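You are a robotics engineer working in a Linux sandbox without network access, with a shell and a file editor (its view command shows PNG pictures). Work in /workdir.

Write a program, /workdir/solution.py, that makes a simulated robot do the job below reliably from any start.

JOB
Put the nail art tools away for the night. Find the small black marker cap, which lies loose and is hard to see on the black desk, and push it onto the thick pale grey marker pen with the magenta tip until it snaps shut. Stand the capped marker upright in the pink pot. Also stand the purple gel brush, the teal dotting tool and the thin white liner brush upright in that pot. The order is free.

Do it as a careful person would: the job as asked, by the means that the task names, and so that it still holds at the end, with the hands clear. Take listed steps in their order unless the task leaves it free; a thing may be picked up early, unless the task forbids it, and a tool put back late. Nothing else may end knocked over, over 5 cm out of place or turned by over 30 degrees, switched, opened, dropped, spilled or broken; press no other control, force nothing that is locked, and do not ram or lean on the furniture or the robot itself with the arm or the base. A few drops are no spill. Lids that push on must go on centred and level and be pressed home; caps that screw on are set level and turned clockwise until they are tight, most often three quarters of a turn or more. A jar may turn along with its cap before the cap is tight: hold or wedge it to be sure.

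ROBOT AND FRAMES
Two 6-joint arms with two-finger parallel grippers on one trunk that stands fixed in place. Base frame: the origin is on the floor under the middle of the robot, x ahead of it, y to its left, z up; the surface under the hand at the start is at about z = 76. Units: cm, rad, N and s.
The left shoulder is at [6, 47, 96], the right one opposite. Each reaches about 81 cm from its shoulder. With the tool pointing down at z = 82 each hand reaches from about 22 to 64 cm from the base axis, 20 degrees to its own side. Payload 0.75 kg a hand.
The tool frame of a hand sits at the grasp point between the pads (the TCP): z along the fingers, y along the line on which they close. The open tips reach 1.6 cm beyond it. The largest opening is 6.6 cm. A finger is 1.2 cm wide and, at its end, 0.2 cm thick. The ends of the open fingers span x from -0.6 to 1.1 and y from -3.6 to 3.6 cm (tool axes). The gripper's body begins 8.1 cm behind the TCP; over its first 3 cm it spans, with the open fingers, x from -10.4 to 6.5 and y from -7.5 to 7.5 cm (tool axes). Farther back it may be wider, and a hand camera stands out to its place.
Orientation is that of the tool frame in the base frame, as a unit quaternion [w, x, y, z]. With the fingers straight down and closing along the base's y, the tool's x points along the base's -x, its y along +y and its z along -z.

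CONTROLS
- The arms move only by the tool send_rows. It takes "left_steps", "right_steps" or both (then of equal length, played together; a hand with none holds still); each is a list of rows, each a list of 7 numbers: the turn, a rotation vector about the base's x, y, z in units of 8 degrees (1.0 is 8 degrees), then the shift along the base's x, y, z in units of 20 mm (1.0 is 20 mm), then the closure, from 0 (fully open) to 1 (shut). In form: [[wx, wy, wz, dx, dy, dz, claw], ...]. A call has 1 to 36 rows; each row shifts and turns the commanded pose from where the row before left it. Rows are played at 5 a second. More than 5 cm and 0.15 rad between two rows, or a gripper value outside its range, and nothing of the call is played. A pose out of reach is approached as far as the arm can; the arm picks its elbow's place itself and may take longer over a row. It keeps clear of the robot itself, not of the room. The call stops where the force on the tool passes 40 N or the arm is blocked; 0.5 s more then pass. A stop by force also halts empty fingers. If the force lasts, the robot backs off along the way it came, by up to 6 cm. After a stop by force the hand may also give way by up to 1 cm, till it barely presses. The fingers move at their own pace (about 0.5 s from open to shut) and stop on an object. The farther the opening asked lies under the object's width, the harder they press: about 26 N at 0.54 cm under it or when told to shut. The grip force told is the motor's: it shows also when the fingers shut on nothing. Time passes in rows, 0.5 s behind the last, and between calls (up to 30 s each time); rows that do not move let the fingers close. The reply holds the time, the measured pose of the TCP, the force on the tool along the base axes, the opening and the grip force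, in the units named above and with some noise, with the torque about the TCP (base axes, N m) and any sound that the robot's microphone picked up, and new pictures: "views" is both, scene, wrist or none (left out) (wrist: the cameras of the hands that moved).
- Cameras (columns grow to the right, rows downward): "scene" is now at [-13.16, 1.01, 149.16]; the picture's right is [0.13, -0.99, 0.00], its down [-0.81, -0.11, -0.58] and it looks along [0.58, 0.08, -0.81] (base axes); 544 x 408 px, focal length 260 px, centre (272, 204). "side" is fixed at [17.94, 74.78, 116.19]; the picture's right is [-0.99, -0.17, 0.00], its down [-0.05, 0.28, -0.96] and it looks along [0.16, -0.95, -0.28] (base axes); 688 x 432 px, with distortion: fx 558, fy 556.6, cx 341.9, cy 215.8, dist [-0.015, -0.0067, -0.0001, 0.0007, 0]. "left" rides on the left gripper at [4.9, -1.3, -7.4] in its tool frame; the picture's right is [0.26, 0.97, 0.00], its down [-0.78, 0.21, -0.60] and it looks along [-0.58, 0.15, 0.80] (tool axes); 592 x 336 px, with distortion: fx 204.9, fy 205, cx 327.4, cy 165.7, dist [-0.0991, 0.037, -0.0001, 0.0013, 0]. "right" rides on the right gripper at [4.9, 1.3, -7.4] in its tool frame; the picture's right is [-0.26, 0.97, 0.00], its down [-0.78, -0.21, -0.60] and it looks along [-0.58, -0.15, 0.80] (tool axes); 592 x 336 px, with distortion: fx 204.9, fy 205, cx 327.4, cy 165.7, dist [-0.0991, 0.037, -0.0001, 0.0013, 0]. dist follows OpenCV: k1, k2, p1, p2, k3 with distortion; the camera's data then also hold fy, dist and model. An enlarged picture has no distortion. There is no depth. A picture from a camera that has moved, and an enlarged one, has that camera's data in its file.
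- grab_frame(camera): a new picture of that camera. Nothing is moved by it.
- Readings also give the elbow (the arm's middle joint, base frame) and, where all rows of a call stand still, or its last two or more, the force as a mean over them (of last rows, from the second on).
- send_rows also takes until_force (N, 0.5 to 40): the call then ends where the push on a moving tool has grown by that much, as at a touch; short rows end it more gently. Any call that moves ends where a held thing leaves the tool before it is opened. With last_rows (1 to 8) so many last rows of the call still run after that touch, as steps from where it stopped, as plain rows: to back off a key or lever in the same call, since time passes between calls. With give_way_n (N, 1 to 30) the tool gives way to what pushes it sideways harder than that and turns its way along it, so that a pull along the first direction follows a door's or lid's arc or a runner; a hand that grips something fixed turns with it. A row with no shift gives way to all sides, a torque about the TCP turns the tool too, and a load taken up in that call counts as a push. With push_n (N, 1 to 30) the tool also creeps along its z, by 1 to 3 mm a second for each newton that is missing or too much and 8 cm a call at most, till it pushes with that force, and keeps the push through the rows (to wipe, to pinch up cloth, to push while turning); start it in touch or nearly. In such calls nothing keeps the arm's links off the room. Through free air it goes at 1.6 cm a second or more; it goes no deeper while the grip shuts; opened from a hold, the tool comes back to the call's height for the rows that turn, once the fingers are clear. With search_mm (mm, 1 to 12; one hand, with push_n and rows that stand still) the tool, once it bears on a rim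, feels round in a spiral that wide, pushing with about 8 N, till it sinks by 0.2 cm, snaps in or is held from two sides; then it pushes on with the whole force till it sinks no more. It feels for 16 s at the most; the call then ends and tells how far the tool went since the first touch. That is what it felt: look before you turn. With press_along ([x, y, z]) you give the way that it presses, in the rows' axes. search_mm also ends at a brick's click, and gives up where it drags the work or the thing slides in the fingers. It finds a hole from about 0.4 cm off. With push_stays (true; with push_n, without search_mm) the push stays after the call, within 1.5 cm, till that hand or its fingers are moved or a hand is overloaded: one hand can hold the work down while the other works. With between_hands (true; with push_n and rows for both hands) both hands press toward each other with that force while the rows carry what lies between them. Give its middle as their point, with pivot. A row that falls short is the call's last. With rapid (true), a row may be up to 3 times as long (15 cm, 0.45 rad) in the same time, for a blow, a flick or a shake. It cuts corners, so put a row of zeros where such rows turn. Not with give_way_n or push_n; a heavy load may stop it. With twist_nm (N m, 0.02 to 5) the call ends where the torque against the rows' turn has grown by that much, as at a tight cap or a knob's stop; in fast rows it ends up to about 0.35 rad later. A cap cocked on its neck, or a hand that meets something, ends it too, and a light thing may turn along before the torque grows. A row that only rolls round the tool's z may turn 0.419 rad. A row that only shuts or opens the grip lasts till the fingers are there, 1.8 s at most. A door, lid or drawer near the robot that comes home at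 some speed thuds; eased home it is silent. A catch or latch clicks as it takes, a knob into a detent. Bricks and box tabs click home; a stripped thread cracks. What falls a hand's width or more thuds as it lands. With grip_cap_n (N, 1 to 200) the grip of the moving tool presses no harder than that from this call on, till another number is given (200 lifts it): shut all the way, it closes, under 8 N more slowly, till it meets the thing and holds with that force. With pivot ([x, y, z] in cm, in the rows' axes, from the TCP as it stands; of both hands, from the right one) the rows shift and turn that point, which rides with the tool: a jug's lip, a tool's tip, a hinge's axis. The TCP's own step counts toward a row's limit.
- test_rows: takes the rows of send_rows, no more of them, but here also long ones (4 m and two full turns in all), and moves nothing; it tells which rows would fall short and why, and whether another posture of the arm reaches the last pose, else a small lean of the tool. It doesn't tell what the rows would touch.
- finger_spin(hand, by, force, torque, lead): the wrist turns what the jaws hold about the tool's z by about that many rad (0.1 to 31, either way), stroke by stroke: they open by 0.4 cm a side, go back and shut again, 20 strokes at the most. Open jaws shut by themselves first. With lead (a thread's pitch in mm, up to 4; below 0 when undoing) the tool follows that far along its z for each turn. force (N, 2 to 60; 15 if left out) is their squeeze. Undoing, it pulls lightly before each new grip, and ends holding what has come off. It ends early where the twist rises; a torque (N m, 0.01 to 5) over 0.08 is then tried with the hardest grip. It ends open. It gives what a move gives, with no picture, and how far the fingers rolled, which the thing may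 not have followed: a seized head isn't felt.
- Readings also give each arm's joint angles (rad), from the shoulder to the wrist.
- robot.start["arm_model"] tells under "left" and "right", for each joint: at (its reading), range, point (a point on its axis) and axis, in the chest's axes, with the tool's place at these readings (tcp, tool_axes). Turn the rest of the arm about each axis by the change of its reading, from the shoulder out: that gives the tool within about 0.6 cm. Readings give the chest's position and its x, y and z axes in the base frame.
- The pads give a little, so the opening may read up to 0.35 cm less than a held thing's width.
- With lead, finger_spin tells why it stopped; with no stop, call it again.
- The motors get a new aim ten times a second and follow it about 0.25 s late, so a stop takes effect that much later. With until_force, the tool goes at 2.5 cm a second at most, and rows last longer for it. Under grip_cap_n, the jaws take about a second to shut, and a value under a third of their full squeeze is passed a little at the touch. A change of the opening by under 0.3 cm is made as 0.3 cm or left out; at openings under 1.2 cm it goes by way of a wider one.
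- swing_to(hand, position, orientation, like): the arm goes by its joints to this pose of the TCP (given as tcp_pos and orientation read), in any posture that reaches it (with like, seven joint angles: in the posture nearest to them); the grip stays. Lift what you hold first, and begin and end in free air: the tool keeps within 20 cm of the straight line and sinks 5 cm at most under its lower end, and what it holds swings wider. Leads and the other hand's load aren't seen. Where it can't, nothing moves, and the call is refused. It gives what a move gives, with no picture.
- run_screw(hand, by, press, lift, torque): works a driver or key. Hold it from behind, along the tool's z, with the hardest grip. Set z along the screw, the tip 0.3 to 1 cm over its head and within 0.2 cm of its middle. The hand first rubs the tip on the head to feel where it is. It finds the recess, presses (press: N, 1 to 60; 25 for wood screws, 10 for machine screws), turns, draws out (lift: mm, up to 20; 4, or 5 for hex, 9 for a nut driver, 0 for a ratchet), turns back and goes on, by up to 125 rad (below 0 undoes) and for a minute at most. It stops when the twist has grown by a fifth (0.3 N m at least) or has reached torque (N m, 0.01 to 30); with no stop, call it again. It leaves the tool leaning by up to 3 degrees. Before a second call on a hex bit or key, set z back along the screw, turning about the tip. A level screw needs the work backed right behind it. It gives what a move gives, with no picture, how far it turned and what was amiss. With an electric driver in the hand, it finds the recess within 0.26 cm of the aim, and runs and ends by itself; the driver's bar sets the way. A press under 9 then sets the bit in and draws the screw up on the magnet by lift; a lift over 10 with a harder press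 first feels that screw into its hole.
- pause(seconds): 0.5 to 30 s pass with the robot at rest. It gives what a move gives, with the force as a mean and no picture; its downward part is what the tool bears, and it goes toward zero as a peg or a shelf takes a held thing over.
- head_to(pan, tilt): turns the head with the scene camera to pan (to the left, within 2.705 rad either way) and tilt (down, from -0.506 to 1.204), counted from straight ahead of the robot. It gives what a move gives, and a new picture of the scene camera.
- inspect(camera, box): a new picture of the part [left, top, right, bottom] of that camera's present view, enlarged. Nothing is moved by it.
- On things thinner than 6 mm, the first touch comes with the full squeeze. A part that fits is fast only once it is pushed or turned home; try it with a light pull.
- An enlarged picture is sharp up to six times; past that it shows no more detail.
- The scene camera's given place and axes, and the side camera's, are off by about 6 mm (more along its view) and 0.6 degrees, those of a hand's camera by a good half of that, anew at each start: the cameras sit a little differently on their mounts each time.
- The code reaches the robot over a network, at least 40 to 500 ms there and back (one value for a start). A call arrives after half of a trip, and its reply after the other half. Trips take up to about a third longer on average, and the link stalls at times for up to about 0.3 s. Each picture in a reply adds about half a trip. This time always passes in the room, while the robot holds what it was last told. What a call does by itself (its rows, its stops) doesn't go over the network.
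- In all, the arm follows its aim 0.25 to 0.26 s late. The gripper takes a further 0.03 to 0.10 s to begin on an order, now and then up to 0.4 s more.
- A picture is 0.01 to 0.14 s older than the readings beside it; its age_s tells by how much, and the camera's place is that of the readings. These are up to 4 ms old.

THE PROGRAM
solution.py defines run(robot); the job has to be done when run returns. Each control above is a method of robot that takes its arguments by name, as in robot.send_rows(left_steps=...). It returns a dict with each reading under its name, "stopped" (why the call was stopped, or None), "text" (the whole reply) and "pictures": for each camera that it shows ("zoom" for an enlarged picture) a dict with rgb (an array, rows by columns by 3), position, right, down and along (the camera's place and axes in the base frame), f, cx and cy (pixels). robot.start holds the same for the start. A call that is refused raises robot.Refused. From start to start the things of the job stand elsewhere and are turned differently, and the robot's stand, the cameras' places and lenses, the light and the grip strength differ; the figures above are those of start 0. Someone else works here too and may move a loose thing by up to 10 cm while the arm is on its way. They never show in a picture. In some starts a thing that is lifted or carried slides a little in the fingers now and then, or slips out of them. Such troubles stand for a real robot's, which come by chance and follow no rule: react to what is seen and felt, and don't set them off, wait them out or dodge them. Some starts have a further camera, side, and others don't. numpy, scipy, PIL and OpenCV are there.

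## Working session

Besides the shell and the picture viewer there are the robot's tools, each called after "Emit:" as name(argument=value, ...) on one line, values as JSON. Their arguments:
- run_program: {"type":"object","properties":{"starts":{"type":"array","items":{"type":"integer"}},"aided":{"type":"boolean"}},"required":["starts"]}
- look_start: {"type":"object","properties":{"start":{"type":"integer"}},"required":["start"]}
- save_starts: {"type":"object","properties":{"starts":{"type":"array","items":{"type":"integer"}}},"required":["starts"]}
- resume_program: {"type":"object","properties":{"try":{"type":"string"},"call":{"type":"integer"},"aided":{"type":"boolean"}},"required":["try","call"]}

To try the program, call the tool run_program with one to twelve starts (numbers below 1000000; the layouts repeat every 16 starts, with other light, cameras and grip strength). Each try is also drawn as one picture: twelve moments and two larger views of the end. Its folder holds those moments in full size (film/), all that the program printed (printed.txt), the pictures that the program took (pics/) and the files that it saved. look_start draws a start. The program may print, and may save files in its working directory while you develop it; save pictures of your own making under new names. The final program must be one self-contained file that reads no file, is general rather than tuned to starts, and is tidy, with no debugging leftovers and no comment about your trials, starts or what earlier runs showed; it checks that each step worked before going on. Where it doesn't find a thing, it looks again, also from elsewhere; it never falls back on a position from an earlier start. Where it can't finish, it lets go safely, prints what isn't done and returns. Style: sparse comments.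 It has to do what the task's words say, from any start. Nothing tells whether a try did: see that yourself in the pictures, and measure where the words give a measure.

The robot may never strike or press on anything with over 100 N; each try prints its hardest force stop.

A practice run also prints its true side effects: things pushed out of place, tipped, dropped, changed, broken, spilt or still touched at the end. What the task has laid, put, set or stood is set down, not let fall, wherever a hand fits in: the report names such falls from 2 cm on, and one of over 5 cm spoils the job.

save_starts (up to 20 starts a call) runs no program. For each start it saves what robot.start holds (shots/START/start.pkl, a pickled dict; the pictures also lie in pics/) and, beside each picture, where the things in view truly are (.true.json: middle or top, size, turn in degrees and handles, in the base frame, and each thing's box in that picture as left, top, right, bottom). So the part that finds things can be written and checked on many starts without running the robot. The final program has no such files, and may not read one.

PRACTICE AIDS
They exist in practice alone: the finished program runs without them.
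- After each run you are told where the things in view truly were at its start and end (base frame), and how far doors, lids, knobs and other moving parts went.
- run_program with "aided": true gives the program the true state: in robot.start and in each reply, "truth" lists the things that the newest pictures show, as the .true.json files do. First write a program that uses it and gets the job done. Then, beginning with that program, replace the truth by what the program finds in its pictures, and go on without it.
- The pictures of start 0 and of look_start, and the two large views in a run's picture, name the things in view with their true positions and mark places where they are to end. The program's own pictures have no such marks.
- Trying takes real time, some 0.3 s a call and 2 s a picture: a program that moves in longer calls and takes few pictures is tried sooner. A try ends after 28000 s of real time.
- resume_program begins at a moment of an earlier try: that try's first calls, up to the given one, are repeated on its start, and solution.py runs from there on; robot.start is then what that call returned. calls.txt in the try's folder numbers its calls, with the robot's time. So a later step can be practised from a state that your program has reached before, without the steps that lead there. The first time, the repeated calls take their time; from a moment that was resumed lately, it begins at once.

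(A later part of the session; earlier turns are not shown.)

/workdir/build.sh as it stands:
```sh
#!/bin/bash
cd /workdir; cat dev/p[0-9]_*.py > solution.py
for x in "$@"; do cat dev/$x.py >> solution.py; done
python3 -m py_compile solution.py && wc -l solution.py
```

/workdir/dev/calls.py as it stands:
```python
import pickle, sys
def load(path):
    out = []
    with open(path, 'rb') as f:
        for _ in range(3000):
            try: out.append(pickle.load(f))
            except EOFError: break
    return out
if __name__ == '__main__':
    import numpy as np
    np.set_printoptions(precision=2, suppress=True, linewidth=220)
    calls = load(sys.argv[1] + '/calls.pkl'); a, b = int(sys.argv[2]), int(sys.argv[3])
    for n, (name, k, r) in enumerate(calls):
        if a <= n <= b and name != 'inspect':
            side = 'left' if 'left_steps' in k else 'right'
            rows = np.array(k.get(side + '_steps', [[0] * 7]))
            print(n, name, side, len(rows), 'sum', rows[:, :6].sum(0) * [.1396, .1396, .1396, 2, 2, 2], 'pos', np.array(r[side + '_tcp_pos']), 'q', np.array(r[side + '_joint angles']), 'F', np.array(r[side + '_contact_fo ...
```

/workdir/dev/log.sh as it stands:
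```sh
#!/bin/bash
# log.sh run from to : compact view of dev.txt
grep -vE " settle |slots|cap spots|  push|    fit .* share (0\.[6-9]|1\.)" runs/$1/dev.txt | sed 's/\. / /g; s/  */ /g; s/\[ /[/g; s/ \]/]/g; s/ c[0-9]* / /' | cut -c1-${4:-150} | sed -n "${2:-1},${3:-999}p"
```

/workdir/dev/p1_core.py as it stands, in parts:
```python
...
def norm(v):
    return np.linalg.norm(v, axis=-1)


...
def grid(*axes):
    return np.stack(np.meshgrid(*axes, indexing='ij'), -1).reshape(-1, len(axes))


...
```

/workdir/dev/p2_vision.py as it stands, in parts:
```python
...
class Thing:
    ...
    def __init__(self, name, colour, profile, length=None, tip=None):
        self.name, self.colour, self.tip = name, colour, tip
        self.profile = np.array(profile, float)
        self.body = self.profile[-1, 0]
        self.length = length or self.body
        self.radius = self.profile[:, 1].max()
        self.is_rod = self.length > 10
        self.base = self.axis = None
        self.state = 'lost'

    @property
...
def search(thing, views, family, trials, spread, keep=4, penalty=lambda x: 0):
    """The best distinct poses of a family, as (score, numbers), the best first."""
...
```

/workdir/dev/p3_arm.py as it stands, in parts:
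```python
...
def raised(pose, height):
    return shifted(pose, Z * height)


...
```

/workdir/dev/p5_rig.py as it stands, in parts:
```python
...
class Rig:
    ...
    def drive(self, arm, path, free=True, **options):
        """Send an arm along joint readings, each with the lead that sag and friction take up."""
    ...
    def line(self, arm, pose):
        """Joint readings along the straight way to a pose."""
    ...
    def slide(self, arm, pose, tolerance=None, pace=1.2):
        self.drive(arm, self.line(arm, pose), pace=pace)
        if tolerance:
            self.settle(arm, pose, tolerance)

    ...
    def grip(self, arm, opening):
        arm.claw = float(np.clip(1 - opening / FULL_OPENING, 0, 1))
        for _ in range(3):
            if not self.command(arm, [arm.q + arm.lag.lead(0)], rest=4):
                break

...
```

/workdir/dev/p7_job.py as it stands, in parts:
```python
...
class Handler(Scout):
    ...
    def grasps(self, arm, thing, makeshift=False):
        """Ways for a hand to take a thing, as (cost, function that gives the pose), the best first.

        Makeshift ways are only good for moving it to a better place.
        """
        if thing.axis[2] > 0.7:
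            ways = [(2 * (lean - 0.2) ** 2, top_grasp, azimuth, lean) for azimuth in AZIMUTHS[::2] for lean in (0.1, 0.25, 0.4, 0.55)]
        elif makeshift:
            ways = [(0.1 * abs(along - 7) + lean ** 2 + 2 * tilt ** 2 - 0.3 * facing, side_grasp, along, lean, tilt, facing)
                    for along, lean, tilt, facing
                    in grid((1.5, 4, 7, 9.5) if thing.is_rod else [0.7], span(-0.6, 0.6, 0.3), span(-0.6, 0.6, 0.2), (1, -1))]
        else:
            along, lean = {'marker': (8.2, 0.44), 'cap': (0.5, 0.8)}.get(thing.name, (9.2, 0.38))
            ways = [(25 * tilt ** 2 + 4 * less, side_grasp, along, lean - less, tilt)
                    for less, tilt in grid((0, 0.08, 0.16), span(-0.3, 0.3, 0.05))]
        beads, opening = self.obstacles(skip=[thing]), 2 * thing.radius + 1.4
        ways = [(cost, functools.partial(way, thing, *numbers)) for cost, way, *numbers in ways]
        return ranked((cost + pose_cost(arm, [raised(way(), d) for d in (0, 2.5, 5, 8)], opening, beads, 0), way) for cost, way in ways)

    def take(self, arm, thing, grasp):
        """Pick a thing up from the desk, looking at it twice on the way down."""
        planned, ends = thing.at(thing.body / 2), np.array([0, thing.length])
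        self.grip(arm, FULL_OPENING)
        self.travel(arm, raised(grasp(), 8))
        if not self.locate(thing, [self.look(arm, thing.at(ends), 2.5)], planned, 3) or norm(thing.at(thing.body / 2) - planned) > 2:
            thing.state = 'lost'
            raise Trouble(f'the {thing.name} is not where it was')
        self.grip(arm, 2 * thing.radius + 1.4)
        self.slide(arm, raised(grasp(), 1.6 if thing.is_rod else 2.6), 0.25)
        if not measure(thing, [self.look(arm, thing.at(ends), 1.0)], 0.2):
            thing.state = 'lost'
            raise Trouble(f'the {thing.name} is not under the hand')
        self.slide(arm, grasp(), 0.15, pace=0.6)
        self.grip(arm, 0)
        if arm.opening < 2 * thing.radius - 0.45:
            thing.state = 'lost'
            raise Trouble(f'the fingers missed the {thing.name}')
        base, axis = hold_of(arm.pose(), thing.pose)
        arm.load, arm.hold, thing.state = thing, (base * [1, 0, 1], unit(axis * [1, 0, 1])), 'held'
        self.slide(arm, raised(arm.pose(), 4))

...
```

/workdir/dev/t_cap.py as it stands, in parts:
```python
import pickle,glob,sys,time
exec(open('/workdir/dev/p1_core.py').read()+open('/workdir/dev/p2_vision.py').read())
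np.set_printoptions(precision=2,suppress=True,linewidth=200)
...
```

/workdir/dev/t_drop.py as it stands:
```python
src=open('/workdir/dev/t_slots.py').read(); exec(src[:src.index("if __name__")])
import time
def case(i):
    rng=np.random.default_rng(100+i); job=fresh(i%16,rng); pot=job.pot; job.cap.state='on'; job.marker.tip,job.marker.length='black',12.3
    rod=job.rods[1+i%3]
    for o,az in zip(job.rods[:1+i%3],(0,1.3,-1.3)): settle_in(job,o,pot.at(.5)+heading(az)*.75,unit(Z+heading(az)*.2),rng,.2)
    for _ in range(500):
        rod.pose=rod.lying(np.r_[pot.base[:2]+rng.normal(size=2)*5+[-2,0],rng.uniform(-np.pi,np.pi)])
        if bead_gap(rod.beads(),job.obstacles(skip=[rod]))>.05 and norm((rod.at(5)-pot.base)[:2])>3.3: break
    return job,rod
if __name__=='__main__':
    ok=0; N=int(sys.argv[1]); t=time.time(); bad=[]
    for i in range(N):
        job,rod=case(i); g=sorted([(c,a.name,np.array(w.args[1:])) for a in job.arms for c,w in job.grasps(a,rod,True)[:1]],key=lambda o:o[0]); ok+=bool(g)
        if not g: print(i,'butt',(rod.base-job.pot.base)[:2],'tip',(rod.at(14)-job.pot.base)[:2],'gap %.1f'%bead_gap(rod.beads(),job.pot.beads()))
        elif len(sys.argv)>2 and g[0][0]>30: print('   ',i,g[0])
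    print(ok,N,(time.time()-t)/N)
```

View /workdir/v/m.png

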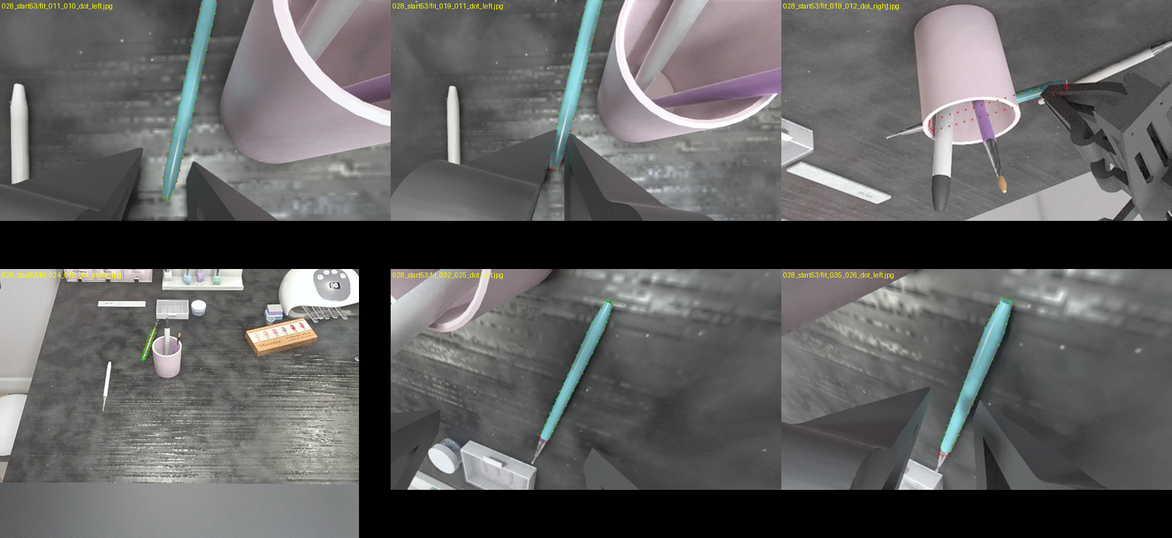

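```bash
cd /workdir; cat > /tmp/e.py <<'EOF'
import sys; sys.path.insert(0,'dev'); from ed import *
sub('p7_job.py', "ways = [(0.1 * abs(along - 7) + lean ** 2", "ways = [(0.06 * (along - 7) ** 2 + 2 * lean ** 2")
sub('p7_job.py', "grid((1.5, 4, 7, 9.5) if", "grid((2.5, 4.5, 7, 9.5) if")
sub('p7_job.py', """        self.grip(arm, 0)
        if arm.opening < 2 * thing.radius - 0.45:
            thing.state = 'lost'
""", """        if thing.misses:
            self.slide(arm, raised(grasp(), -0.35 * min(thing.misses, 2)), pace=0.4)
        self.grip(arm, 0)
        if arm.opening < 2 * thing.radius - 0.45:
            thing.state, thing.misses = 'lost', thing.misses + 1
""")
sub('p2_vision.py', "        self.state = 'lost'\n", "        self.state, self.misses = 'lost', 0\n")
EOF
python3 /tmp/e.py; timeout 550 python3 dev/t_drop.py 90; ./build.sh state debug expbase exp
```

```text
14 butt [3.01 7.47] tip [10.75 -4.21] gap 2.9
18 butt [ 2.91 -1.65] tip [14.07  6.8 ] gap 0.1
35 butt [ 2.55 -5.02] tip [9.63 7.06] gap 1.0
40 butt [3.55 1.67] tip [16.24  7.57] gap 0.7
86 90 0.43697036372290715
1885 solution.py
```

Emit:
resume_program(try="024_start53", call=175, aided=true)

```text
start 53: the program ran to its end; ended at 614 s after 99 calls; force stops 0; side effects: dotting tool was dropped, not set down; picture: runs/029_start53/film.png
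truly, at the start (base frame, cm): marker pen middle [39.1, 5.0, 76.6], turned -90.0 degrees; brush pot middle [51.6, 3.0, 79.8], turned 72.0 degrees; gel brush middle [30.9, 13.0, 76.4], turned -90.0 degrees; dotting tool middle [30.7, -9.0, 76.4], turned -90.0 degrees; liner brush middle [45.7, 17.0, 76.4], turned -90.0 degrees; marker cap middle [45.0, -8.0, 77.1], turned -90.0 degrees; emery board middle [75.0, 16.0, 76.2], turned -90.0 degrees
truly, at the end (base frame, cm): marker pen middle [53.7, 2.9, 82.3], turned 99.0 degrees; brush pot middle [51.6, 3.0, 79.8], turned 72.0 degrees; gel brush middle [49.9, 1.3, 83.3], turned -70.0 degrees; dotting tool middle [52.9, 5.0, 83.5], turned -180.0 degrees; liner brush middle [49.6, 4.5, 83.5], turned -80.0 degrees; gel polish bottle middle [54.5, -47.7, 78.0], turned -46.0 degrees; gel polish box lid middle [61.4, -25.8, 77.9], turned to -0.0 degrees (shut 0.0, open 150.0); swatch stick middle [57.0, -47.9, 76.2], turned -64.0 degrees; gel polish box middle [61.6, -25.7, 76.9], turned -72.0 degrees; marker cap middle [54.8, 3.0, 87.5], turned 45.0 degrees; brush cap middle [56.6, -53.6, 76.8], turned 16.0 degrees
truly, parts that move: gel polish box lid turns from 0 (shut) to 150 (open) degrees: -0 at the start, -0 to -0 on the way, -0 at the end; nail tip case lid turns from 0 (shut) to 115 (open) degrees: -0 at the start, -0 to -0 on the way, -0 at the end
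Setback: the dotting tool has to be moved first.
The marker is capped and all four tools stand in the pot.
```

```bash
cd /workdir; grep -vE "cap spots|    fit " runs/029_start53/dev.txt | sed 's/\. / /g; s/  */ /g; s/\[ /[/g; s/ \]/]/g; s/ c[0-9]* / /' | grep -v "locate True.* pot \|in_pot.*\(marker\|gel\)" | cut -c1-190 | head -42; cat runs/029_start53/printed.txt; grep -n "SOUND\|STOP" runs/024_start53/dev.txt; dev/log.sh 024_start53 | grep -E "check_hold|take " | cut -c1-220
```

```text
[1-1] t0 locate True [0.87 0.78] dotting tool [52.82 7.3 76.4] ax [0.98 -0.22 0] d [-0.98 -0 0] tilt 90
[6-7] t413 settle tol 0.5 l dp [-0.01 0.01 -0.26] dr 0.007 F [3 -5 -7]
[8-8] t413 locate True [0.93 0.83] dotting tool [53.17 7.26 76.4] ax [0.97 -0.23 0] d [-0.63 -0.04 0] tilt 90
[10-10] t419 settle tol 0.25 l dp [0.03 0.13 -0.04] dr 0.008 F [-2 0 6]
[12-12] t421 settle tol 0.15 l dp [0.04 -0.05 0.07] dr 0.005 F [-4 4 6]
[12-13] t423 grip left 0 -> 0.68
[4-14] t425 take left dotting tool [53.1 7.23 80.16] ax [0.97 -0.23 -0] d [-0.6 -0.17 0.06] tilt 90 grasp [2.5 -0.6 0 1] hold [-1.81 -0 0.06] [0.83 -0 0.56]
[14-17] t425 check_hold 0.41 dotting tool [53.11 7.3 80.25] ax [0.97 -0.22 0.04] d [-0.59 -0.1 0.05] tilt 90 hold [-1.93 -0.04 0.24] [0.85 -0 0.53]
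[19-19] t440 settle tol 0.5 l dp [0.24 0.15 0.17] dr 0.009 F [2 -2 5]
[20-20] t442 settle tol 0.25 l dp [-0.1 0.05 -0.05] dr 0.005 F [0 1 6]
[20-22] t448 let_go left loose
[14-22] t448 put_down left
[28-28] t454 slots left 173 cost 6.0 point [0.87 -0.24 -0.42] axis [0.1 0.18 0.98]
[28-28] t454 slots right 132 cost 7.2 point [0.12 0.96 -0.27] axis [0.16 -0.13 0.98]
[30-31] t467 settle tol 0.5 l dp [0.28 0.04 0.01] dr 0.004 F [5 -14 -6]
[32-32] t467 locate True [0.93 0.78] dotting tool [34.25 2.28 76.4] ax [-0.54 -0.84 0] d [-0.75 -0.32 0] tilt 90
[34-34] t473 settle tol 0.25 l dp [-0.06 -0.12 0.01] dr 0.011 F [2 -4 6]
[36-36] t475 settle tol 0.15 l dp [0.06 0 -0.1] dr 0.002 F [-8 22 4]
[36-37] t477 grip left 0 -> 0.65
[28-38] t479 take left dotting tool [34.12 2.12 80.43] ax [-0.54 -0.84 0] d [-0.88 -0.48 0.03] tilt 90 grasp [9.2 0.38 0.1] hold [-8.17 -0 4.74] [0.93 0 -0.37]
[38-38] t479 slots left 173 cost 6.1 point [0.87 -0.24 -0.43] axis [0.1 0.18 0.98]
[40-40] t489 settle tol 0.5 l dp [0.14 0.11 0.15] dr 0.010 F [1 -2 5]
[40-41] t493 watch_pot right tcp [43.86 -11.55 108.82] eye [42.2 -19.3 113.28] room 6.0
[43-44] t493 check_hold 0.30 dotting tool [51.94 4.98 92.27] ax [0.07 0.18 0.98] d [-0.76 -0.12 -0.03] tilt 11 hold [-8.07 -0.09 5] [0.92 0.01 -0.39]
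[45-45] t497 settle tol 0.25 l dp [-0.01 -0.09 0.09] dr 0.005 F [0 -2 -8]
[46-46] t500 settle tol 0.25 l dp [0.05 0.05 0] dr 0.008 F [2 -2 4]
[47-47] t502 settle tol 0.25 l dp [-0.12 -0.08 0.05] dr 0.006 F [-5 9 7]
[49-51] t509 let_go left potted
[56-56] t516 locate_in_pot True [0.9 0.68] dotting tool [52.12 4.92 83.5] ax [0.16 0.21 0.97] d [-0.78 -0.08 -0] tilt 14 butt [0.24 0.57] lean 15
[61-61] t522 locate_in_pot True [0.86 0.79] dotting tool [52.01 4.86 83.52] ax [0.15 0.2 0.97] d [-0.89 -0.14 0.02] tilt 14 butt [0.26 0.56] lean 14
[61-61] t522 slots left 180 cost 5.1 point [0.06 -0.95 -0.3] axis [-0.19 0.07 0.98]
[63-64] t533 settle tol 0.5 l dp [0.09 -0.12 0.21] dr 0.008 F [-1 0 -9]
[65-65] t533 locate True [0.63 0.62] liner brush [44.88 16.75 76.4] ax [-1 0 0.] d [-0.82 -0.25 0] tilt 90
[67-68] t540 settle tol 0.25 l dp [-0 -0 -0.01] dr 0.005 F [-4 6 -4]
[70-71] t544 settle tol 0.15 l dp [0 0.03 0.07] dr 0.003 F [1 -1 -3]
[71-72] t546 grip left 0 -> 0.68
[61-73] t548 take left liner brush [44.99 16.72 80.62] ax [-1 -0 -0.] d [-0.81 -0.18 0.02] tilt 90 grasp [9.2 0.38 -0.05] hold [-8.03 -0 4.9] [0.93 0 -0.37]
[73-73] t548 slots left 179 cost 5.2 point [0.06 -0.95 -0.3] axis [-0.19 0.07 0.98]
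[74-74] t555 settle tol 0.5 l dp [0.12 0.17 -0.43] dr 0.017 F [3 -1 5]
[74-75] t559 watch_pot right tcp [45.25 -10.09 107.54] eye [43.39 -17.83 111.94] room 6.0
[77-78] t559 check_hold 0.23 liner brush [48.69 3.79 91.55] ax [-0.19 0.05 0.98] d [-0.51 -0.21 -0.25] tilt 12 hold [-8.18 0.02 5.08] [0.93 -0 -0.37]
[78-78] t559 locate False [0.65 0.65] pot
Setback: the dotting tool has to be moved first.
The marker is capped and all four tools stand in the pot.
57:  SOUND 101 heard: snap
110:  STOP 173 stopped in row 36 (left hand): the held thing left the tool; the commanded pose is now the measured one
111:  SOUND 173 heard: thud
[48-58] t166 take left marker [38.12 4.73 80.44] ax [-1 0 0.] d [-0.98 -0.17 -0.06] tilt 90 grasp [8.2 0.44 0] hold [-6.98 -0 4.68] [0.9 0 -0.43]
[59-62] t172 check_hold 0.37 marker [34.36 -0.34 85.02] ax [-0.01 0.01 1] d [-0.44 -0.14 -0.08] tilt 1 hold [-7 -0.13 5.03] [0.9 0 -0.44]
[65-68] t180 check_hold 0.33 marker [33.93 -0.11 81.69] ax [-0 0.01 1] d [-0.67 -0.31 -0.31] tilt 0 hold [-7.06 -0.07 5.35] [0.9 0 -0.45]
[68-80] t204 take right cap [44.25 -8 81.02] ax [-0 0 1.] d [-0.85 -0.2 -0.08] tilt 0 grasp [0.7 0.25] hold [0.54 -0 1.75] [-0.25 0 -0.97]
[114-115] t269 check_hold 0.48 marker [51.86 2.62 91.26] ax [0.19 0.01 0.98] d [-0.74 -0.18 0.16] tilt 11 hold [-7.04 -0.05 4.87] [0.9 -0 -0.44]
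[131-141] t320 take left gel brush [30.07 12.66 80.58] ax [-1 0 0.01] d [-0.73 -0.14 -0.02] tilt 89 grasp [9.2 0.22 -0.05] hold [-8.57 -0 3.28] [0.98 
[146-147] t332 check_hold 0.20 gel brush [48.8 1.45 92.34] ax [-0.17 -0.12 0.98] d [-0.6 -0.05 -0.06] tilt 12 hold [-8.41 -0.07 3.24] [0.97 0.01 -0.23
[161-172] t385 take left dotting tool [29.79 -9.16 80.23] ax [-1 0 0.] d [-1.01 -0.06 -0.07] tilt 90 grasp [9.2 0.22 0.1] hold [-8.52 -0 3.4] [0.98 0 
[179-189] t424 take left liner brush [44.7 16.58 80.39] ax [-1 0.01 0.01] d [-0.8 -0.22 -0.01] tilt 90 grasp [9.2 0.38 -0.05] hold [-8.18 -0 4.77] [0.
[193-194] t437 check_hold 0.56 liner brush [50.99 4.79 91.83] ax [0 0.22 0.97] d [-0.61 -0.21 -0.27] tilt 13 hold [-8.16 0.1 5.32] [0.91 -0.01 -0.41]
```

```bash
cd /workdir; sed -n 100,112p runs/024_start53/dev.txt | grep -v slots | sed 's/\. / /g; s/  */ /g; s/\[ /[/g; s/ \]/]/g' | cut -c1-200; python3 dev/calls.py runs/024_start53 169 173 | cut -c1-200; echo; for f in runs/0{19,20,21,22,24}_*/dev.txt; do awk -v f=$f '/ take .*hold/{t=$0} /check_hold/{split($0,a,"check_hold "); if (a[2]+0>0.8) {sub(/.*grasp/,"",t); s=$0; sub(/ \[[^]]*\] ax.* hold/," hold",s); print substr(f,6,11), t, "=>", s}}' $f; done | sed 's/\. / /g; s/  */ /g; s/\[ /[/g; s/ \]/]/g' | cut -c1-220; grep -h "grip .* 0 ->" runs/02*/dev.txt | awk '{print $NF}' | sort -n | uniq -c | awk '{printf "%s:%s ", $2, $1}'
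```

```text
[161-161] t361 c0 locate True [0.91 0.9] pot [50.5 2.87 79.75] ax [0 0 1.] d [-1.1 -0.13 -0.05] tilt 0
[163-164] t371 c0 settle tol 0.5 l dp [0.05 0.09 -0.24] dr 0.008 F [-1 0 -7]
[165-165] t371 c0 locate True [0.9 0.87] dotting tool [29.88 -9.17 76.4] ax [-1 -0 0.] d [-0.82 -0.17 0] tilt 90
[167-167] t376 c0 settle tol 0.25 l dp [-0.19 0 0.08] dr 0.007 F [2 -7 3]
[169-170] t380 c0 settle tol 0.15 l dp [0.04 0.03 0.07] dr 0.004 F [3 -16 -1]
[170-171] t382 c0 grip left 0 -> 0.61
[161-172] t385 c0 take left dotting tool [29.79 -9.16 80.23] ax [-1 0 0.] d [-1.01 -0.06 -0.07] tilt 90 grasp [9.2 0.22 0.1] hold [-8.52 -0 3.4] [0.98 0 -0.21]
 STOP 173 stopped in row 36 (left hand): the held thing left the tool; the commanded pose is now the measured one
 SOUND 173 heard: thud
[177-177] t402 c0 locate True [0.91 0.91] pot [50.52 2.77 79.75] ax [0 0 1.] d [-1.08 -0.23 -0.05] tilt 0
169 send_rows left 5 sum [-0.   -0.   -0.    0.29 -0.24 -1.37] pos [ 27.67 -10.26  78.46] q [ 1.28  1.    0.    0.91 -0.27  1.03  1.32] F [-4. 16.  4.] 2.17 None
170 send_rows left 2 sum [-0.01 -0.    0.   -0.01  0.04  0.82] pos [ 27.66 -10.16  78.35] q [ 1.28  1.    0.    0.91 -0.27  1.03  1.32] F [  3. -16.  -1.] 2.17 None
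171 send_rows left 5 sum [-0.01  0.    0.    0.09 -0.1   0.24] pos [ 27.72 -10.09  78.35] q [ 1.28  1.    0.    0.92 -0.27  1.03  1.31] F [-1.  0.  0.] 0.61 None
172 send_rows left 7 sum [-0.02 -0.01  0.    0.14 -0.13  5.49] pos [ 27.79 -10.14  82.2 ] q [ 1.28  0.95  0.    0.88 -0.26  1.12  1.29] F [ 2. -8. -7.] 0.61 None
173 send_rows left 36 sum [ 2.45 -1.3  -1.79 20.99 14.54 10.09] pos [47.54  4.99 96.53] q [ 1.    0.48  0.    1.72 -1.87  0.72 -0.81] F [1. 1. 0.] 0.0 stopped in row 36 (left hand): the held thing lef

021_start30 [9.2 0.38 -0.3] hold [-8.04 -0 5] [0.93 -0 -0.37] => [325-326] t627 c0 check_hold 2.07 liner brush hold [-7.14 -0.35 6.33] [0.81 0.06 -0.59]
021_start30 [9.2 0.38 -0.3] hold [-8.04 -0 5] [0.93 -0 -0.37] => [331-332] t642 c0 check_hold 2.22 liner brush hold [-8.85 -0.12 4.93] [0.94 0.02 -0.34]
021_start31 [9.2 0.38 -0.05] hold [-8.11 -0 4.81] [0.93 0 -0.38] => [222-223] t381 c0 check_hold 2.96 liner brush hold [-8.3 0.31 7.75] [0.81 -0.03 -0.59]
022_start30 [9.2 0.38 0] hold [-8.21 0 4.81] [0.93 -0 -0.37] => [207-208] t412 c0 check_hold 2.84 liner brush hold [-8.22 -0.04 7.65] [0.82 0 -0.58]
022_start30 [9.2 0.38 0] hold [-8.21 0 4.81] [0.93 -0 -0.37] => [213-214] t423 c0 check_hold 0.88 liner brush hold [-7.44 -0.12 7.25] [0.82 -0 -0.58]
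022_start31 [9.2 0.22 0] hold [-8.55 -0 3.26] [0.98 0 -0.22] => [173-174] t316 c0 check_hold 1.02 gel brush hold [-8.25 -0.05 4.24] [0.95 -0 -0.32]
022_start40 [8.2 0.44 0] hold [-7 -0 4.77] [0.9 0 -0.43] => [58-61] t182 c0 check_hold 1.79 marker hold [-6.35 -0.01 6.44] [0.82 0 -0.57]
024_start48 [9.2 0.22 0] hold [-8.66 -0 3.23] [0.98 0 -0.22] => [162-163] t350 c0 check_hold 2.09 gel brush hold [-7.96 -0.06 5.19] [0.92 0 -0.4]
0.0:2 0.61:2 0.63:1 0.64:1 0.65:4 0.66:3 0.67:7 0.68:29 0.69:5 0.7:3 0.99:4 1.01:1 1.05:1 1.06:2 1.08:8 1.09:5 1.1:9 1.11:1 1.12:7 
```

```bash
cd /workdir; cat > /tmp/t5.py <<'EOF'
import re,glob,numpy as np
v=lambda s: np.array([float(x) for x in s.split()])
out={}
for f in sorted(glob.glob('runs/02[0-4]_*/dev.txt')):
    w=None
    for l in open(f):
        m=re.search(r'settle tol 0.15 \w dp \[(.*?)\].*F \[(.*?)\]',l)
        if m: dz,F=v(m[1])[2],v(m[2])[2]
        m=re.search(r'grip \w+ 0 -> ([\d.]+)',l)
        if m: w=float(m[1])
        m=re.search(r'check_hold ([\d.]+) (\w+).* hold \[(.*?)\] \[(.*?)\]',l)
        if m and w:
            b,a=v(m[3]),v(m[4]); a/=np.linalg.norm(a); tip=np.array([.36,0,1.6]); al=(tip-b)@a; depth=(b+a*al-tip)@np.cross([0,1,0],a)
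            out.setdefault(m[2],[]).append((depth,w,dz,F,al)); w=None
for k,r in out.items():
    r=np.array(r); print(k,len(r),'depth',np.percentile(r[:,0],[0,10,50,90,100]).round(2),'along',np.percentile(r[:,4],[0,50,100]).round(2),'dz',np.percentile(r[:,2],[0,50,100]),'F>9:',(r[:,3]>9).sum())
r=np.concatenate([out[k] for k in out if k!='marker']); 
for lo,hi in((0,.655),(.655,.675),(.675,.8)):
    s=r[(r[:,1]>lo)&(r[:,1]<=hi)]; print(lo,hi,len(s),s[:,0].mean().round(2))
EOF
python3 /tmp/t5.py
```

```text
marker 37 depth [-0.14  0.08  0.2   0.39  0.47] along [7.82 8.07 8.45] dz [-0.08  0.01  0.11] F>9: 0
gel 17 depth [-0.07  0.    0.1   0.31  0.43] along [8.91 9.05 9.26] dz [-0.1   0.01  0.13] F>9: 2
dotting 16 depth [-0.    0.02  0.12  0.24  0.3 ] along [9.01 9.15 9.4 ] dz [-0.03  0.05  0.17] F>9: 8
liner 17 depth [-0.27 -0.06  0.04  0.25  0.59] along [ 8.85  9.32 10.63] dz [-0.06  0.    0.29] F>9: 2
0 0.655 5 0.06
0.655 0.675 10 0.1
0.675 0.8 34 0.11
```

```bash
cd /workdir; cat > /tmp/e.py <<'EOF'
import sys; sys.path.insert(0,'dev'); from ed import *
sub('p7_job.py', """        if thing.misses:
            self.slide(arm, raised(grasp(), -0.35 * min(thing.misses, 2)), pace=0.4)
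""", """        if thing.is_rod or thing.misses:
            touching = raised(grasp(), -0.35 * min(thing.is_rod + thing.misses, 2))
            self.drive(arm, self.line(arm, touching), free=False, pace=0.4)
""")
EOF
python3 /tmp/e.py; ./build.sh state debug
```

```text
1864 solution.py
```

Emit:
run_program(starts=[48,52,53,56,57,58,59,60], aided=true)

```text
start 48: the program ran to its end; ended at 637 s after 312 calls; force stops 1, the hardest at 40 N; side effects: none; picture: runs/030_start48/film.png
truly, at the start (base frame, cm): marker pen middle [39.1, 5.0, 76.6], turned -90.0 degrees; brush pot middle [52.6, 2.2, 79.8], turned -162.0 degrees; gel brush middle [30.9, 13.0, 76.4], turned -90.0 degrees; dotting tool middle [30.7, -9.0, 76.4], turned -90.0 degrees; liner brush middle [45.7, 17.0, 76.4], turned -90.0 degrees; marker cap middle [45.0, -8.0, 77.1], turned -90.0 degrees; gel polish box lid middle [61.4, -25.8, 77.9], turned to -0.0 degrees (shut 0.0, open 150.0); gel polish box middle [61.6, -25.7, 76.9], turned -72.0 degrees; mixing cup middle [67.9, -23.8, 76.8], turned -90.0 degrees; jar lid middle [72.0, -5.0, 78.1], turned -90.0 degrees
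truly, at the end (base frame, cm): marker pen middle [50.7, 2.2, 82.3], turned 98.0 degrees; brush pot middle [52.6, 2.2, 79.8], turned -162.0 degrees; gel brush middle [55.0, 2.3, 83.3], turned 1.0 degrees; dotting tool middle [52.9, 4.7, 83.5], turned 36.0 degrees; liner brush middle [52.7, -0.3, 83.5], turned -6.0 degrees; gel polish bottle middle [54.5, -47.7, 78.0], turned -46.0 degrees; gel polish box lid middle [61.4, -25.8, 77.9], turned to -0.0 degrees (shut 0.0, open 150.0); swatch stick middle [57.0, -47.9, 76.2], turned -64.0 degrees; marker cap middle [49.5, 2.2, 87.5], turned -2.0 degrees; gel polish box middle [61.6, -25.7, 76.9], turned -72.0 degrees; brush cap middle [56.6, -53.6, 76.8], turned 16.0 degrees
truly, parts that move: gel polish box lid turns from 0 (shut) to 150 (open) degrees: -0 at the start, -0 to -0 on the way, -0 at the end; nail tip case lid turns from 0 (shut) to 115 (open) degrees: -0 at the start, -0 to -0 on the way, -0 at the end; ten second key slides from 0 (shut) to 2 (open) mm: -0 at the start, -0 to -0 on the way, -0 at the end
Setback: the marker is not under the hand.
Setback: the cap has to be moved first.
Setback: the marker has to be moved first.
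The marker is capped and all four tools stand in the pot.

start 52: the program ran to its end; ended at 491 s after 251 calls; force stops 0; side effects: none; picture: runs/030_start52/film.png
truly, at the start (base frame, cm): marker pen middle [39.1, 0.0, 76.6], turned -90.0 degrees; brush pot middle [53.6, -2.2, 79.8], turned -3.0 degrees; gel brush middle [30.9, 8.0, 76.4], turned -90.0 degrees; dotting tool middle [30.7, -14.0, 76.4], turned -90.0 degrees; liner brush middle [45.7, 12.0, 76.4], turned -90.0 degrees; marker cap middle [45.0, -13.0, 77.1], turned -90.0 degrees; gel polish box lid middle [61.4, -30.8, 77.9], turned to -0.0 degrees (shut 0.0, open 150.0); gel polish box middle [61.6, -30.7, 76.9], turned -72.0 degrees; mixing cup middle [67.9, -28.9, 76.8], turned -90.0 degrees; nail buffer middle [70.8, -30.2, 77.9], turned -87.0 degrees; nail buffer middle [70.4, -30.1, 76.6], turned -86.0 degrees; jar lid middle [72.0, -10.0, 78.1], turned -90.0 degrees; gel polish bottle middle [54.5, -52.7, 78.0], turned -46.0 degrees
truly, at the end (base frame, cm): marker pen middle [55.6, -2.6, 82.3], turned 59.0 degrees; brush pot middle [53.6, -2.2, 79.8], turned -3.0 degrees; gel brush middle [54.7, 0.0, 83.3], turned -3.0 degrees; dotting tool middle [54.3, -4.6, 83.5], turned -4.0 degrees; liner brush middle [51.0, -2.1, 83.5], turned -63.0 degrees; gel polish box lid middle [61.4, -30.8, 77.9], turned to -0.0 degrees (shut 0.0, open 150.0); gel polish bottle middle [54.5, -52.7, 78.0], turned -46.0 degrees; gel polish box middle [61.6, -30.7, 76.9], turned -72.0 degrees; swatch stick middle [57.0, -52.9, 76.2], turned -64.0 degrees; marker cap middle [56.6, -2.9, 87.5], turned 42.0 degrees; brush cap middle [56.6, -58.6, 76.8], turned 16.0 degrees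; mixing cup middle [67.9, -28.9, 76.8], turned -90.0 degrees
truly, parts that move: gel polish box lid turns from 0 (shut) to 150 (open) degrees: -0 at the start, -0 to -0 on the way, -0 at the end; nail tip case lid turns from 0 (shut) to 115 (open) degrees: -0 at the start, -0 to -0 on the way, -0 at the end
The marker is capped and all four tools stand in the pot.

start 53: the program ran to its end; ended at 523 s after 241 calls; force stops 0; side effects: none; picture: runs/030_start53/film.png
truly, at the start (base frame, cm): marker pen middle [39.1, 5.0, 76.6], turned -90.0 degrees; brush pot middle [51.6, 3.0, 79.8], turned 72.0 degrees; gel brush middle [30.9, 13.0, 76.4], turned -90.0 degrees; dotting tool middle [30.7, -9.0, 76.4], turned -90.0 degrees; liner brush middle [45.7, 17.0, 76.4], turned -90.0 degrees; marker cap middle [45.0, -8.0, 77.1], turned -90.0 degrees; emery board middle [75.0, 16.0, 76.2], turned -90.0 degrees
truly, at the end (base frame, cm): marker pen middle [53.7, 3.0, 82.3], turned 126.0 degrees; brush pot middle [51.6, 3.0, 79.8], turned 72.0 degrees; gel brush middle [53.1, 4.9, 83.3], turned 4.0 degrees; dotting tool middle [52.8, 0.9, 83.5], turned 20.0 degrees; liner brush middle [49.3, 3.7, 83.5], turned 11.0 degrees; gel polish bottle middle [54.5, -47.7, 78.0], turned -46.0 degrees; gel polish box lid middle [61.4, -25.8, 77.9], turned to -0.0 degrees (shut 0.0, open 150.0); swatch stick middle [57.0, -47.9, 76.2], turned -64.0 degrees; gel polish box middle [61.6, -25.7, 76.9], turned -72.0 degrees; marker cap middle [54.7, 3.2, 87.6], turned 67.0 degrees; brush cap middle [56.6, -53.6, 76.8], turned 16.0 degrees
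truly, parts that move: gel polish box lid turns from 0 (shut) to 150 (open) degrees: -0 at the start, -0 to -0 on the way, -0 at the end; nail tip case lid turns from 0 (shut) to 115 (open) degrees: -0 at the start, -0 to -0 on the way, -0 at the end
The marker is capped and all four tools stand in the pot.

start 56: the program ran to its end; ended at 424 s after 243 calls; force stops 0; side effects: none; picture: runs/030_start56/film.png
truly, at the start (base frame, cm): marker pen middle [39.1, 10.0, 76.6], turned -90.0 degrees; brush pot middle [53.7, -3.5, 79.8], turned -113.0 degrees; gel brush middle [30.9, 18.0, 76.4], turned -90.0 degrees; dotting tool middle [30.7, -4.0, 76.4], turned -90.0 degrees; liner brush middle [45.7, 22.0, 76.4], turned -90.0 degrees; marker cap middle [45.0, -3.0, 77.1], turned -90.0 degrees; gel polish box lid middle [61.4, -20.8, 77.9], turned to -0.0 degrees (shut 0.0, open 150.0); gel polish box middle [61.6, -20.7, 76.9], turned -72.0 degrees; mixing cup middle [67.9, -18.9, 76.8], turned -90.0 degrees; jar lid middle [72.0, 0.0, 78.1], turned -90.0 degrees
truly, at the end (base frame, cm): marker pen middle [55.7, -3.5, 82.3], turned 21.0 degrees; brush pot middle [53.7, -3.5, 79.8], turned -113.0 degrees; gel brush middle [54.3, -5.9, 83.3], turned -18.0 degrees; dotting tool middle [54.4, -1.1, 83.5], turned 20.0 degrees; liner brush middle [51.2, -3.2, 83.5], turned -60.0 degrees; gel polish bottle middle [54.5, -42.7, 78.0], turned -46.0 degrees; swatch stick middle [57.0, -42.9, 76.2], turned -64.0 degrees; brush cap middle [56.6, -48.6, 76.8], turned 16.0 degrees; gel polish box lid middle [61.4, -20.8, 77.9], turned to -0.0 degrees (shut 0.0, open 150.0); gel polish box middle [61.6, -20.7, 76.9], turned -72.0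 degrees; marker cap middle [56.8, -3.6, 87.6], turned 7.0 degrees
truly, parts that move: gel polish box lid turns from 0 (shut) to 150 (open) degrees: -0 at the start, -0 to -0 on the way, -0 at the end; nail tip case lid turns from 0 (shut) to 115 (open) degrees: -0 at the start, -0 to -0 on the way, -0 at the end; ten second key slides from 0 (shut) to 2 (open) mm: -0 at the start, -0 to -0 on the way, -0 at the end; thirty second key slides from 0 (shut) to 2 (open) mm: -0 at the start, -0 to -0 on the way, -0 at the end; sixty second key slides from 0 (shut) to 2 (open) mm: -0 at the start, -0 to -0 on the way, -0 at the end; low heat key slides from 0 (shut) to 2 (open) mm: -0 at the start, -0 to -0 on the way, -0 at the end
The marker is capped and all four tools stand in the pot.

start 57: the program ran to its end; ended at 468 s after 233 calls; force stops 0; side effects: none; picture: runs/030_start57/film.png
truly, at the start (base frame, cm): marker pen middle [39.1, 5.0, 76.6], turned -90.0 degrees; brush pot middle [54.2, -5.2, 79.8], turned 176.0 degrees; gel brush middle [30.9, 13.0, 76.4], turned -90.0 degrees; dotting tool middle [30.7, -9.0, 76.4], turned -90.0 degrees; liner brush middle [45.7, 17.0, 76.4], turned -90.0 degrees; marker cap middle [45.0, -8.0, 77.1], turned -90.0 degrees; gel polish box lid middle [61.4, -25.8, 77.9], turned to -0.0 degrees (shut 0.0, open 150.0); gel polish box middle [61.6, -25.7, 76.9], turned -72.0 degrees; mixing cup middle [67.9, -23.9, 76.8], turned -90.0 degrees
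truly, at the end (base frame, cm): marker pen middle [56.2, -5.6, 82.3], turned 88.0 degrees; brush pot middle [54.2, -5.2, 79.8], turned 176.0 degrees; gel brush middle [55.4, -3.1, 83.3], turned 3.0 degrees; dotting tool middle [54.8, -7.7, 83.5], turned 1.0 degrees; liner brush middle [51.6, -5.0, 83.5], turned -64.0 degrees; gel polish bottle middle [54.5, -47.7, 78.0], turned -46.0 degrees; gel polish box lid middle [61.4, -25.8, 77.9], turned to -0.0 degrees (shut 0.0, open 150.0); swatch stick middle [57.0, -47.9, 76.2], turned -64.0 degrees; gel polish box middle [61.6, -25.7, 76.9], turned -72.0 degrees; marker cap middle [57.4, -5.8, 87.5], turned 69.0 degrees; brush cap middle [56.6, -53.6, 76.8], turned 16.0 degrees
truly, parts that move: gel polish box lid turns from 0 (shut) to 150 (open) degrees: -0 at the start, -0 to -0 on the way, -0 at the end; nail tip case lid turns from 0 (shut) to 115 (open) degrees: -0 at the start, -0 to -0 on the way, -0 at the end; ten second key slides from 0 (shut) to 2 (open) mm: -0 at the start, -0 to -0 on the way, -0 at the end; thirty second key slides from 0 (shut) to 2 (open) mm: -0 at the start, -0 to -0 on the way, -0 at the end; sixty second key slides from 0 (shut) to 2 (open) mm: -0 at the start, -0 to -0 on the way, -0 at the end
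The marker is capped and all four tools stand in the pot.

start 58: the program ran to its end; ended at 499 s after 260 calls; force stops 0; side effects: none; picture: runs/030_start58/film.png
truly, at the start (base frame, cm): marker pen middle [39.1, -5.0, 76.6], turned -90.0 degrees; brush pot middle [53.8, -3.5, 79.8], turned 52.0 degrees; gel brush middle [30.9, 3.0, 76.4], turned -90.0 degrees; dotting tool middle [30.7, -19.0, 76.4], turned -90.0 degrees; liner brush middle [45.7, 7.0, 76.4], turned -90.0 degrees; marker cap middle [45.0, -18.0, 77.1], turned -90.0 degrees
truly, at the end (base frame, cm): marker pen middle [55.7, -4.2, 82.3], turned 82.0 degrees; brush pot middle [53.8, -3.5, 79.8], turned 52.0 degrees; gel brush middle [55.1, -1.4, 83.3], turned -11.0 degrees; dotting tool middle [53.1, -5.8, 83.5], turned 7.0 degrees; liner brush middle [51.4, -3.4, 83.5], turned -72.0 degrees; gel polish box lid middle [61.4, -35.8, 77.9], turned to -0.0 degrees (shut 0.0, open 150.0); gel polish box middle [61.6, -35.7, 76.9], turned -72.0 degrees; marker cap middle [56.8, -4.7, 87.5], turned 85.0 degrees; gel polish bottle middle [54.5, -57.7, 78.0], turned -46.0 degrees; mixing cup middle [67.9, -33.9, 76.8], turned -90.0 degrees; swatch stick middle [57.0, -57.9, 76.2], turned -64.0 degrees
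truly, parts that move: gel polish box lid turns from 0 (shut) to 150 (open) degrees: -0 at the start, -0 to -0 on the way, -0 at the end; nail tip case lid turns from 0 (shut) to 115 (open) degrees: -0 at the start, -0 to -0 on the way, -0 at the end
The marker is capped and all four tools stand in the pot.

start 59: the program ran to its end; ended at 654 s after 309 calls; force stops 0; side effects: none; picture: runs/030_start59/film.png
truly, at the start (base frame, cm): marker pen middle [39.1, -5.0, 76.6], turned -90.0 degrees; brush pot middle [42.4, -11.9, 79.8], turned 163.0 degrees; gel brush middle [30.9, 3.0, 76.4], turned -90.0 degrees; dotting tool middle [30.7, -19.0, 76.4], turned -90.0 degrees; liner brush middle [45.7, 7.0, 76.4], turned -90.0 degrees; marker cap middle [45.0, -18.0, 77.1], turned -90.0 degrees; gel polish box lid middle [61.4, -35.8, 77.9], turned to -0.0 degrees (shut 0.0, open 150.0); gel polish box middle [61.6, -35.7, 76.9], turned -72.0 degrees; mixing cup middle [67.9, -33.9, 76.8], turned -90.0 degrees; nail buffer middle [70.8, -35.2, 77.9], turned -87.0 degrees; nail buffer middle [70.4, -35.1, 76.6], turned -86.0 degrees; jar lid middle [72.0, -15.0, 78.1], turned -90.0 degrees; glitter jar middle [72.0, -15.0, 77.1], turned -90.0 degrees; gel polish bottle middle [54.5, -57.7, 78.0], turned -46.0 degrees; nail tip case lid middle [71.9, -8.0, 77.9], turned to -0.0 degrees (shut 0.0, open 115.0); false nail tip middle [72.4, -10.6, 76.4], turned 10.0 degrees
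truly, at the end (base frame, cm): marker pen middle [44.4, -12.0, 82.3], turned 16.0 degrees; brush pot middle [42.4, -11.9, 79.8], turned 163.0 degrees; gel brush middle [42.4, -9.4, 83.3], turned -24.0 degrees; dotting tool middle [42.4, -14.4, 83.4], turned -32.0 degrees; liner brush middle [40.0, -12.6, 83.5], turned -29.0 degrees; marker cap middle [45.4, -11.8, 87.6], turned -95.0 degrees; gel polish box lid middle [61.4, -35.8, 77.9], turned to -0.0 degrees (shut 0.0, open 150.0); gel polish box middle [61.6, -35.7, 76.9], turned -72.0 degrees; gel polish bottle middle [54.5, -57.7, 78.0], turned -46.0 degrees; swatch stick middle [57.0, -57.9, 76.2], turned -64.0 degrees; mixing cup middle [67.9, -33.9, 76.8], turned -90.0 degrees
truly, parts that move: gel polish box lid turns from 0 (shut) to 150 (open) degrees: -0 at the start, -0 to -0 on the way, -0 at the end; nail tip case lid turns from 0 (shut) to 115 (open) degrees: -0 at the start, -0 to -0 on the way, -0 at the end
The liner brush was let go inside the pot, but is hidden there.
The marker is capped and all four tools stand in the pot.

start 60: the program ran to its end; ended at 532 s after 246 calls; force stops 0; side effects: none; picture: runs/030_start60/film.png
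truly, at the start (base frame, cm): marker pen middle [39.1, -5.0, 76.6], turned -90.0 degrees; brush pot middle [53.3, -2.7, 79.8], turned -164.0 degrees; gel brush middle [30.9, 3.0, 76.4], turned -90.0 degrees; dotting tool middle [30.7, -19.0, 76.4], turned -90.0 degrees; liner brush middle [45.7, 7.0, 76.4], turned -90.0 degrees; marker cap middle [45.0, -18.0, 77.1], turned -90.0 degrees; gel polish box lid middle [61.4, -35.8, 77.9], turned to -0.0 degrees (shut 0.0, open 150.0); gel polish box middle [61.6, -35.7, 76.9], turned -72.0 degrees; mixing cup middle [67.9, -33.8, 76.8], turned -90.0 degrees; jar lid middle [72.0, -15.0, 78.1], turned -90.0 degrees; nail buffer middle [70.8, -35.2, 77.9], turned -87.0 degrees; nail buffer middle [70.4, -35.1, 76.6], turned -86.0 degrees; nail tip case lid middle [71.9, -8.0, 77.9], turned to -0.0 degrees (shut 0.0, open 115.0); false nail tip middle [72.4, -10.6, 76.4], turned 10.0 degrees; false nail tip middle [72.0, -8.8, 76.4], turned 4.0 degrees; nail tip case middle [72.0, -8.0, 76.9], turned -90.0 degrees
truly, at the end (base frame, cm): marker pen middle [55.1, -1.9, 82.3], turned 64.0 degrees; brush pot middle [53.3, -2.7, 79.8], turned -164.0 degrees; gel brush middle [51.8, -0.8, 83.2], turned -11.0 degrees; dotting tool middle [54.6, -4.8, 83.4], turned 77.0 degrees; liner brush middle [51.7, -4.6, 83.5], turned -4.0 degrees; gel polish box lid middle [61.4, -35.8, 77.9], turned to -0.0 degrees (shut 0.0, open 150.0); gel polish box middle [61.6, -35.7, 76.9], turned -72.0 degrees; gel polish bottle middle [54.5, -57.7, 78.0], turned -46.0 degrees; marker cap middle [56.1, -1.4, 87.5], turned 79.0 degrees; swatch stick middle [57.0, -57.9, 76.2], turned -64.0 degrees; mixing cup middle [67.9, -33.8, 76.8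], turned -90.0 degrees
truly, parts that move: gel polish box lid turns from 0 (shut) to 150 (open) degrees: -0 at the start, -0 to -0 on the way, -0 at the end; nail tip case lid turns from 0 (shut) to 115 (open) degrees: -0 at the start, -0 to -0 on the way, -0 at the end
The marker is capped and all four tools stand in the pot.
```

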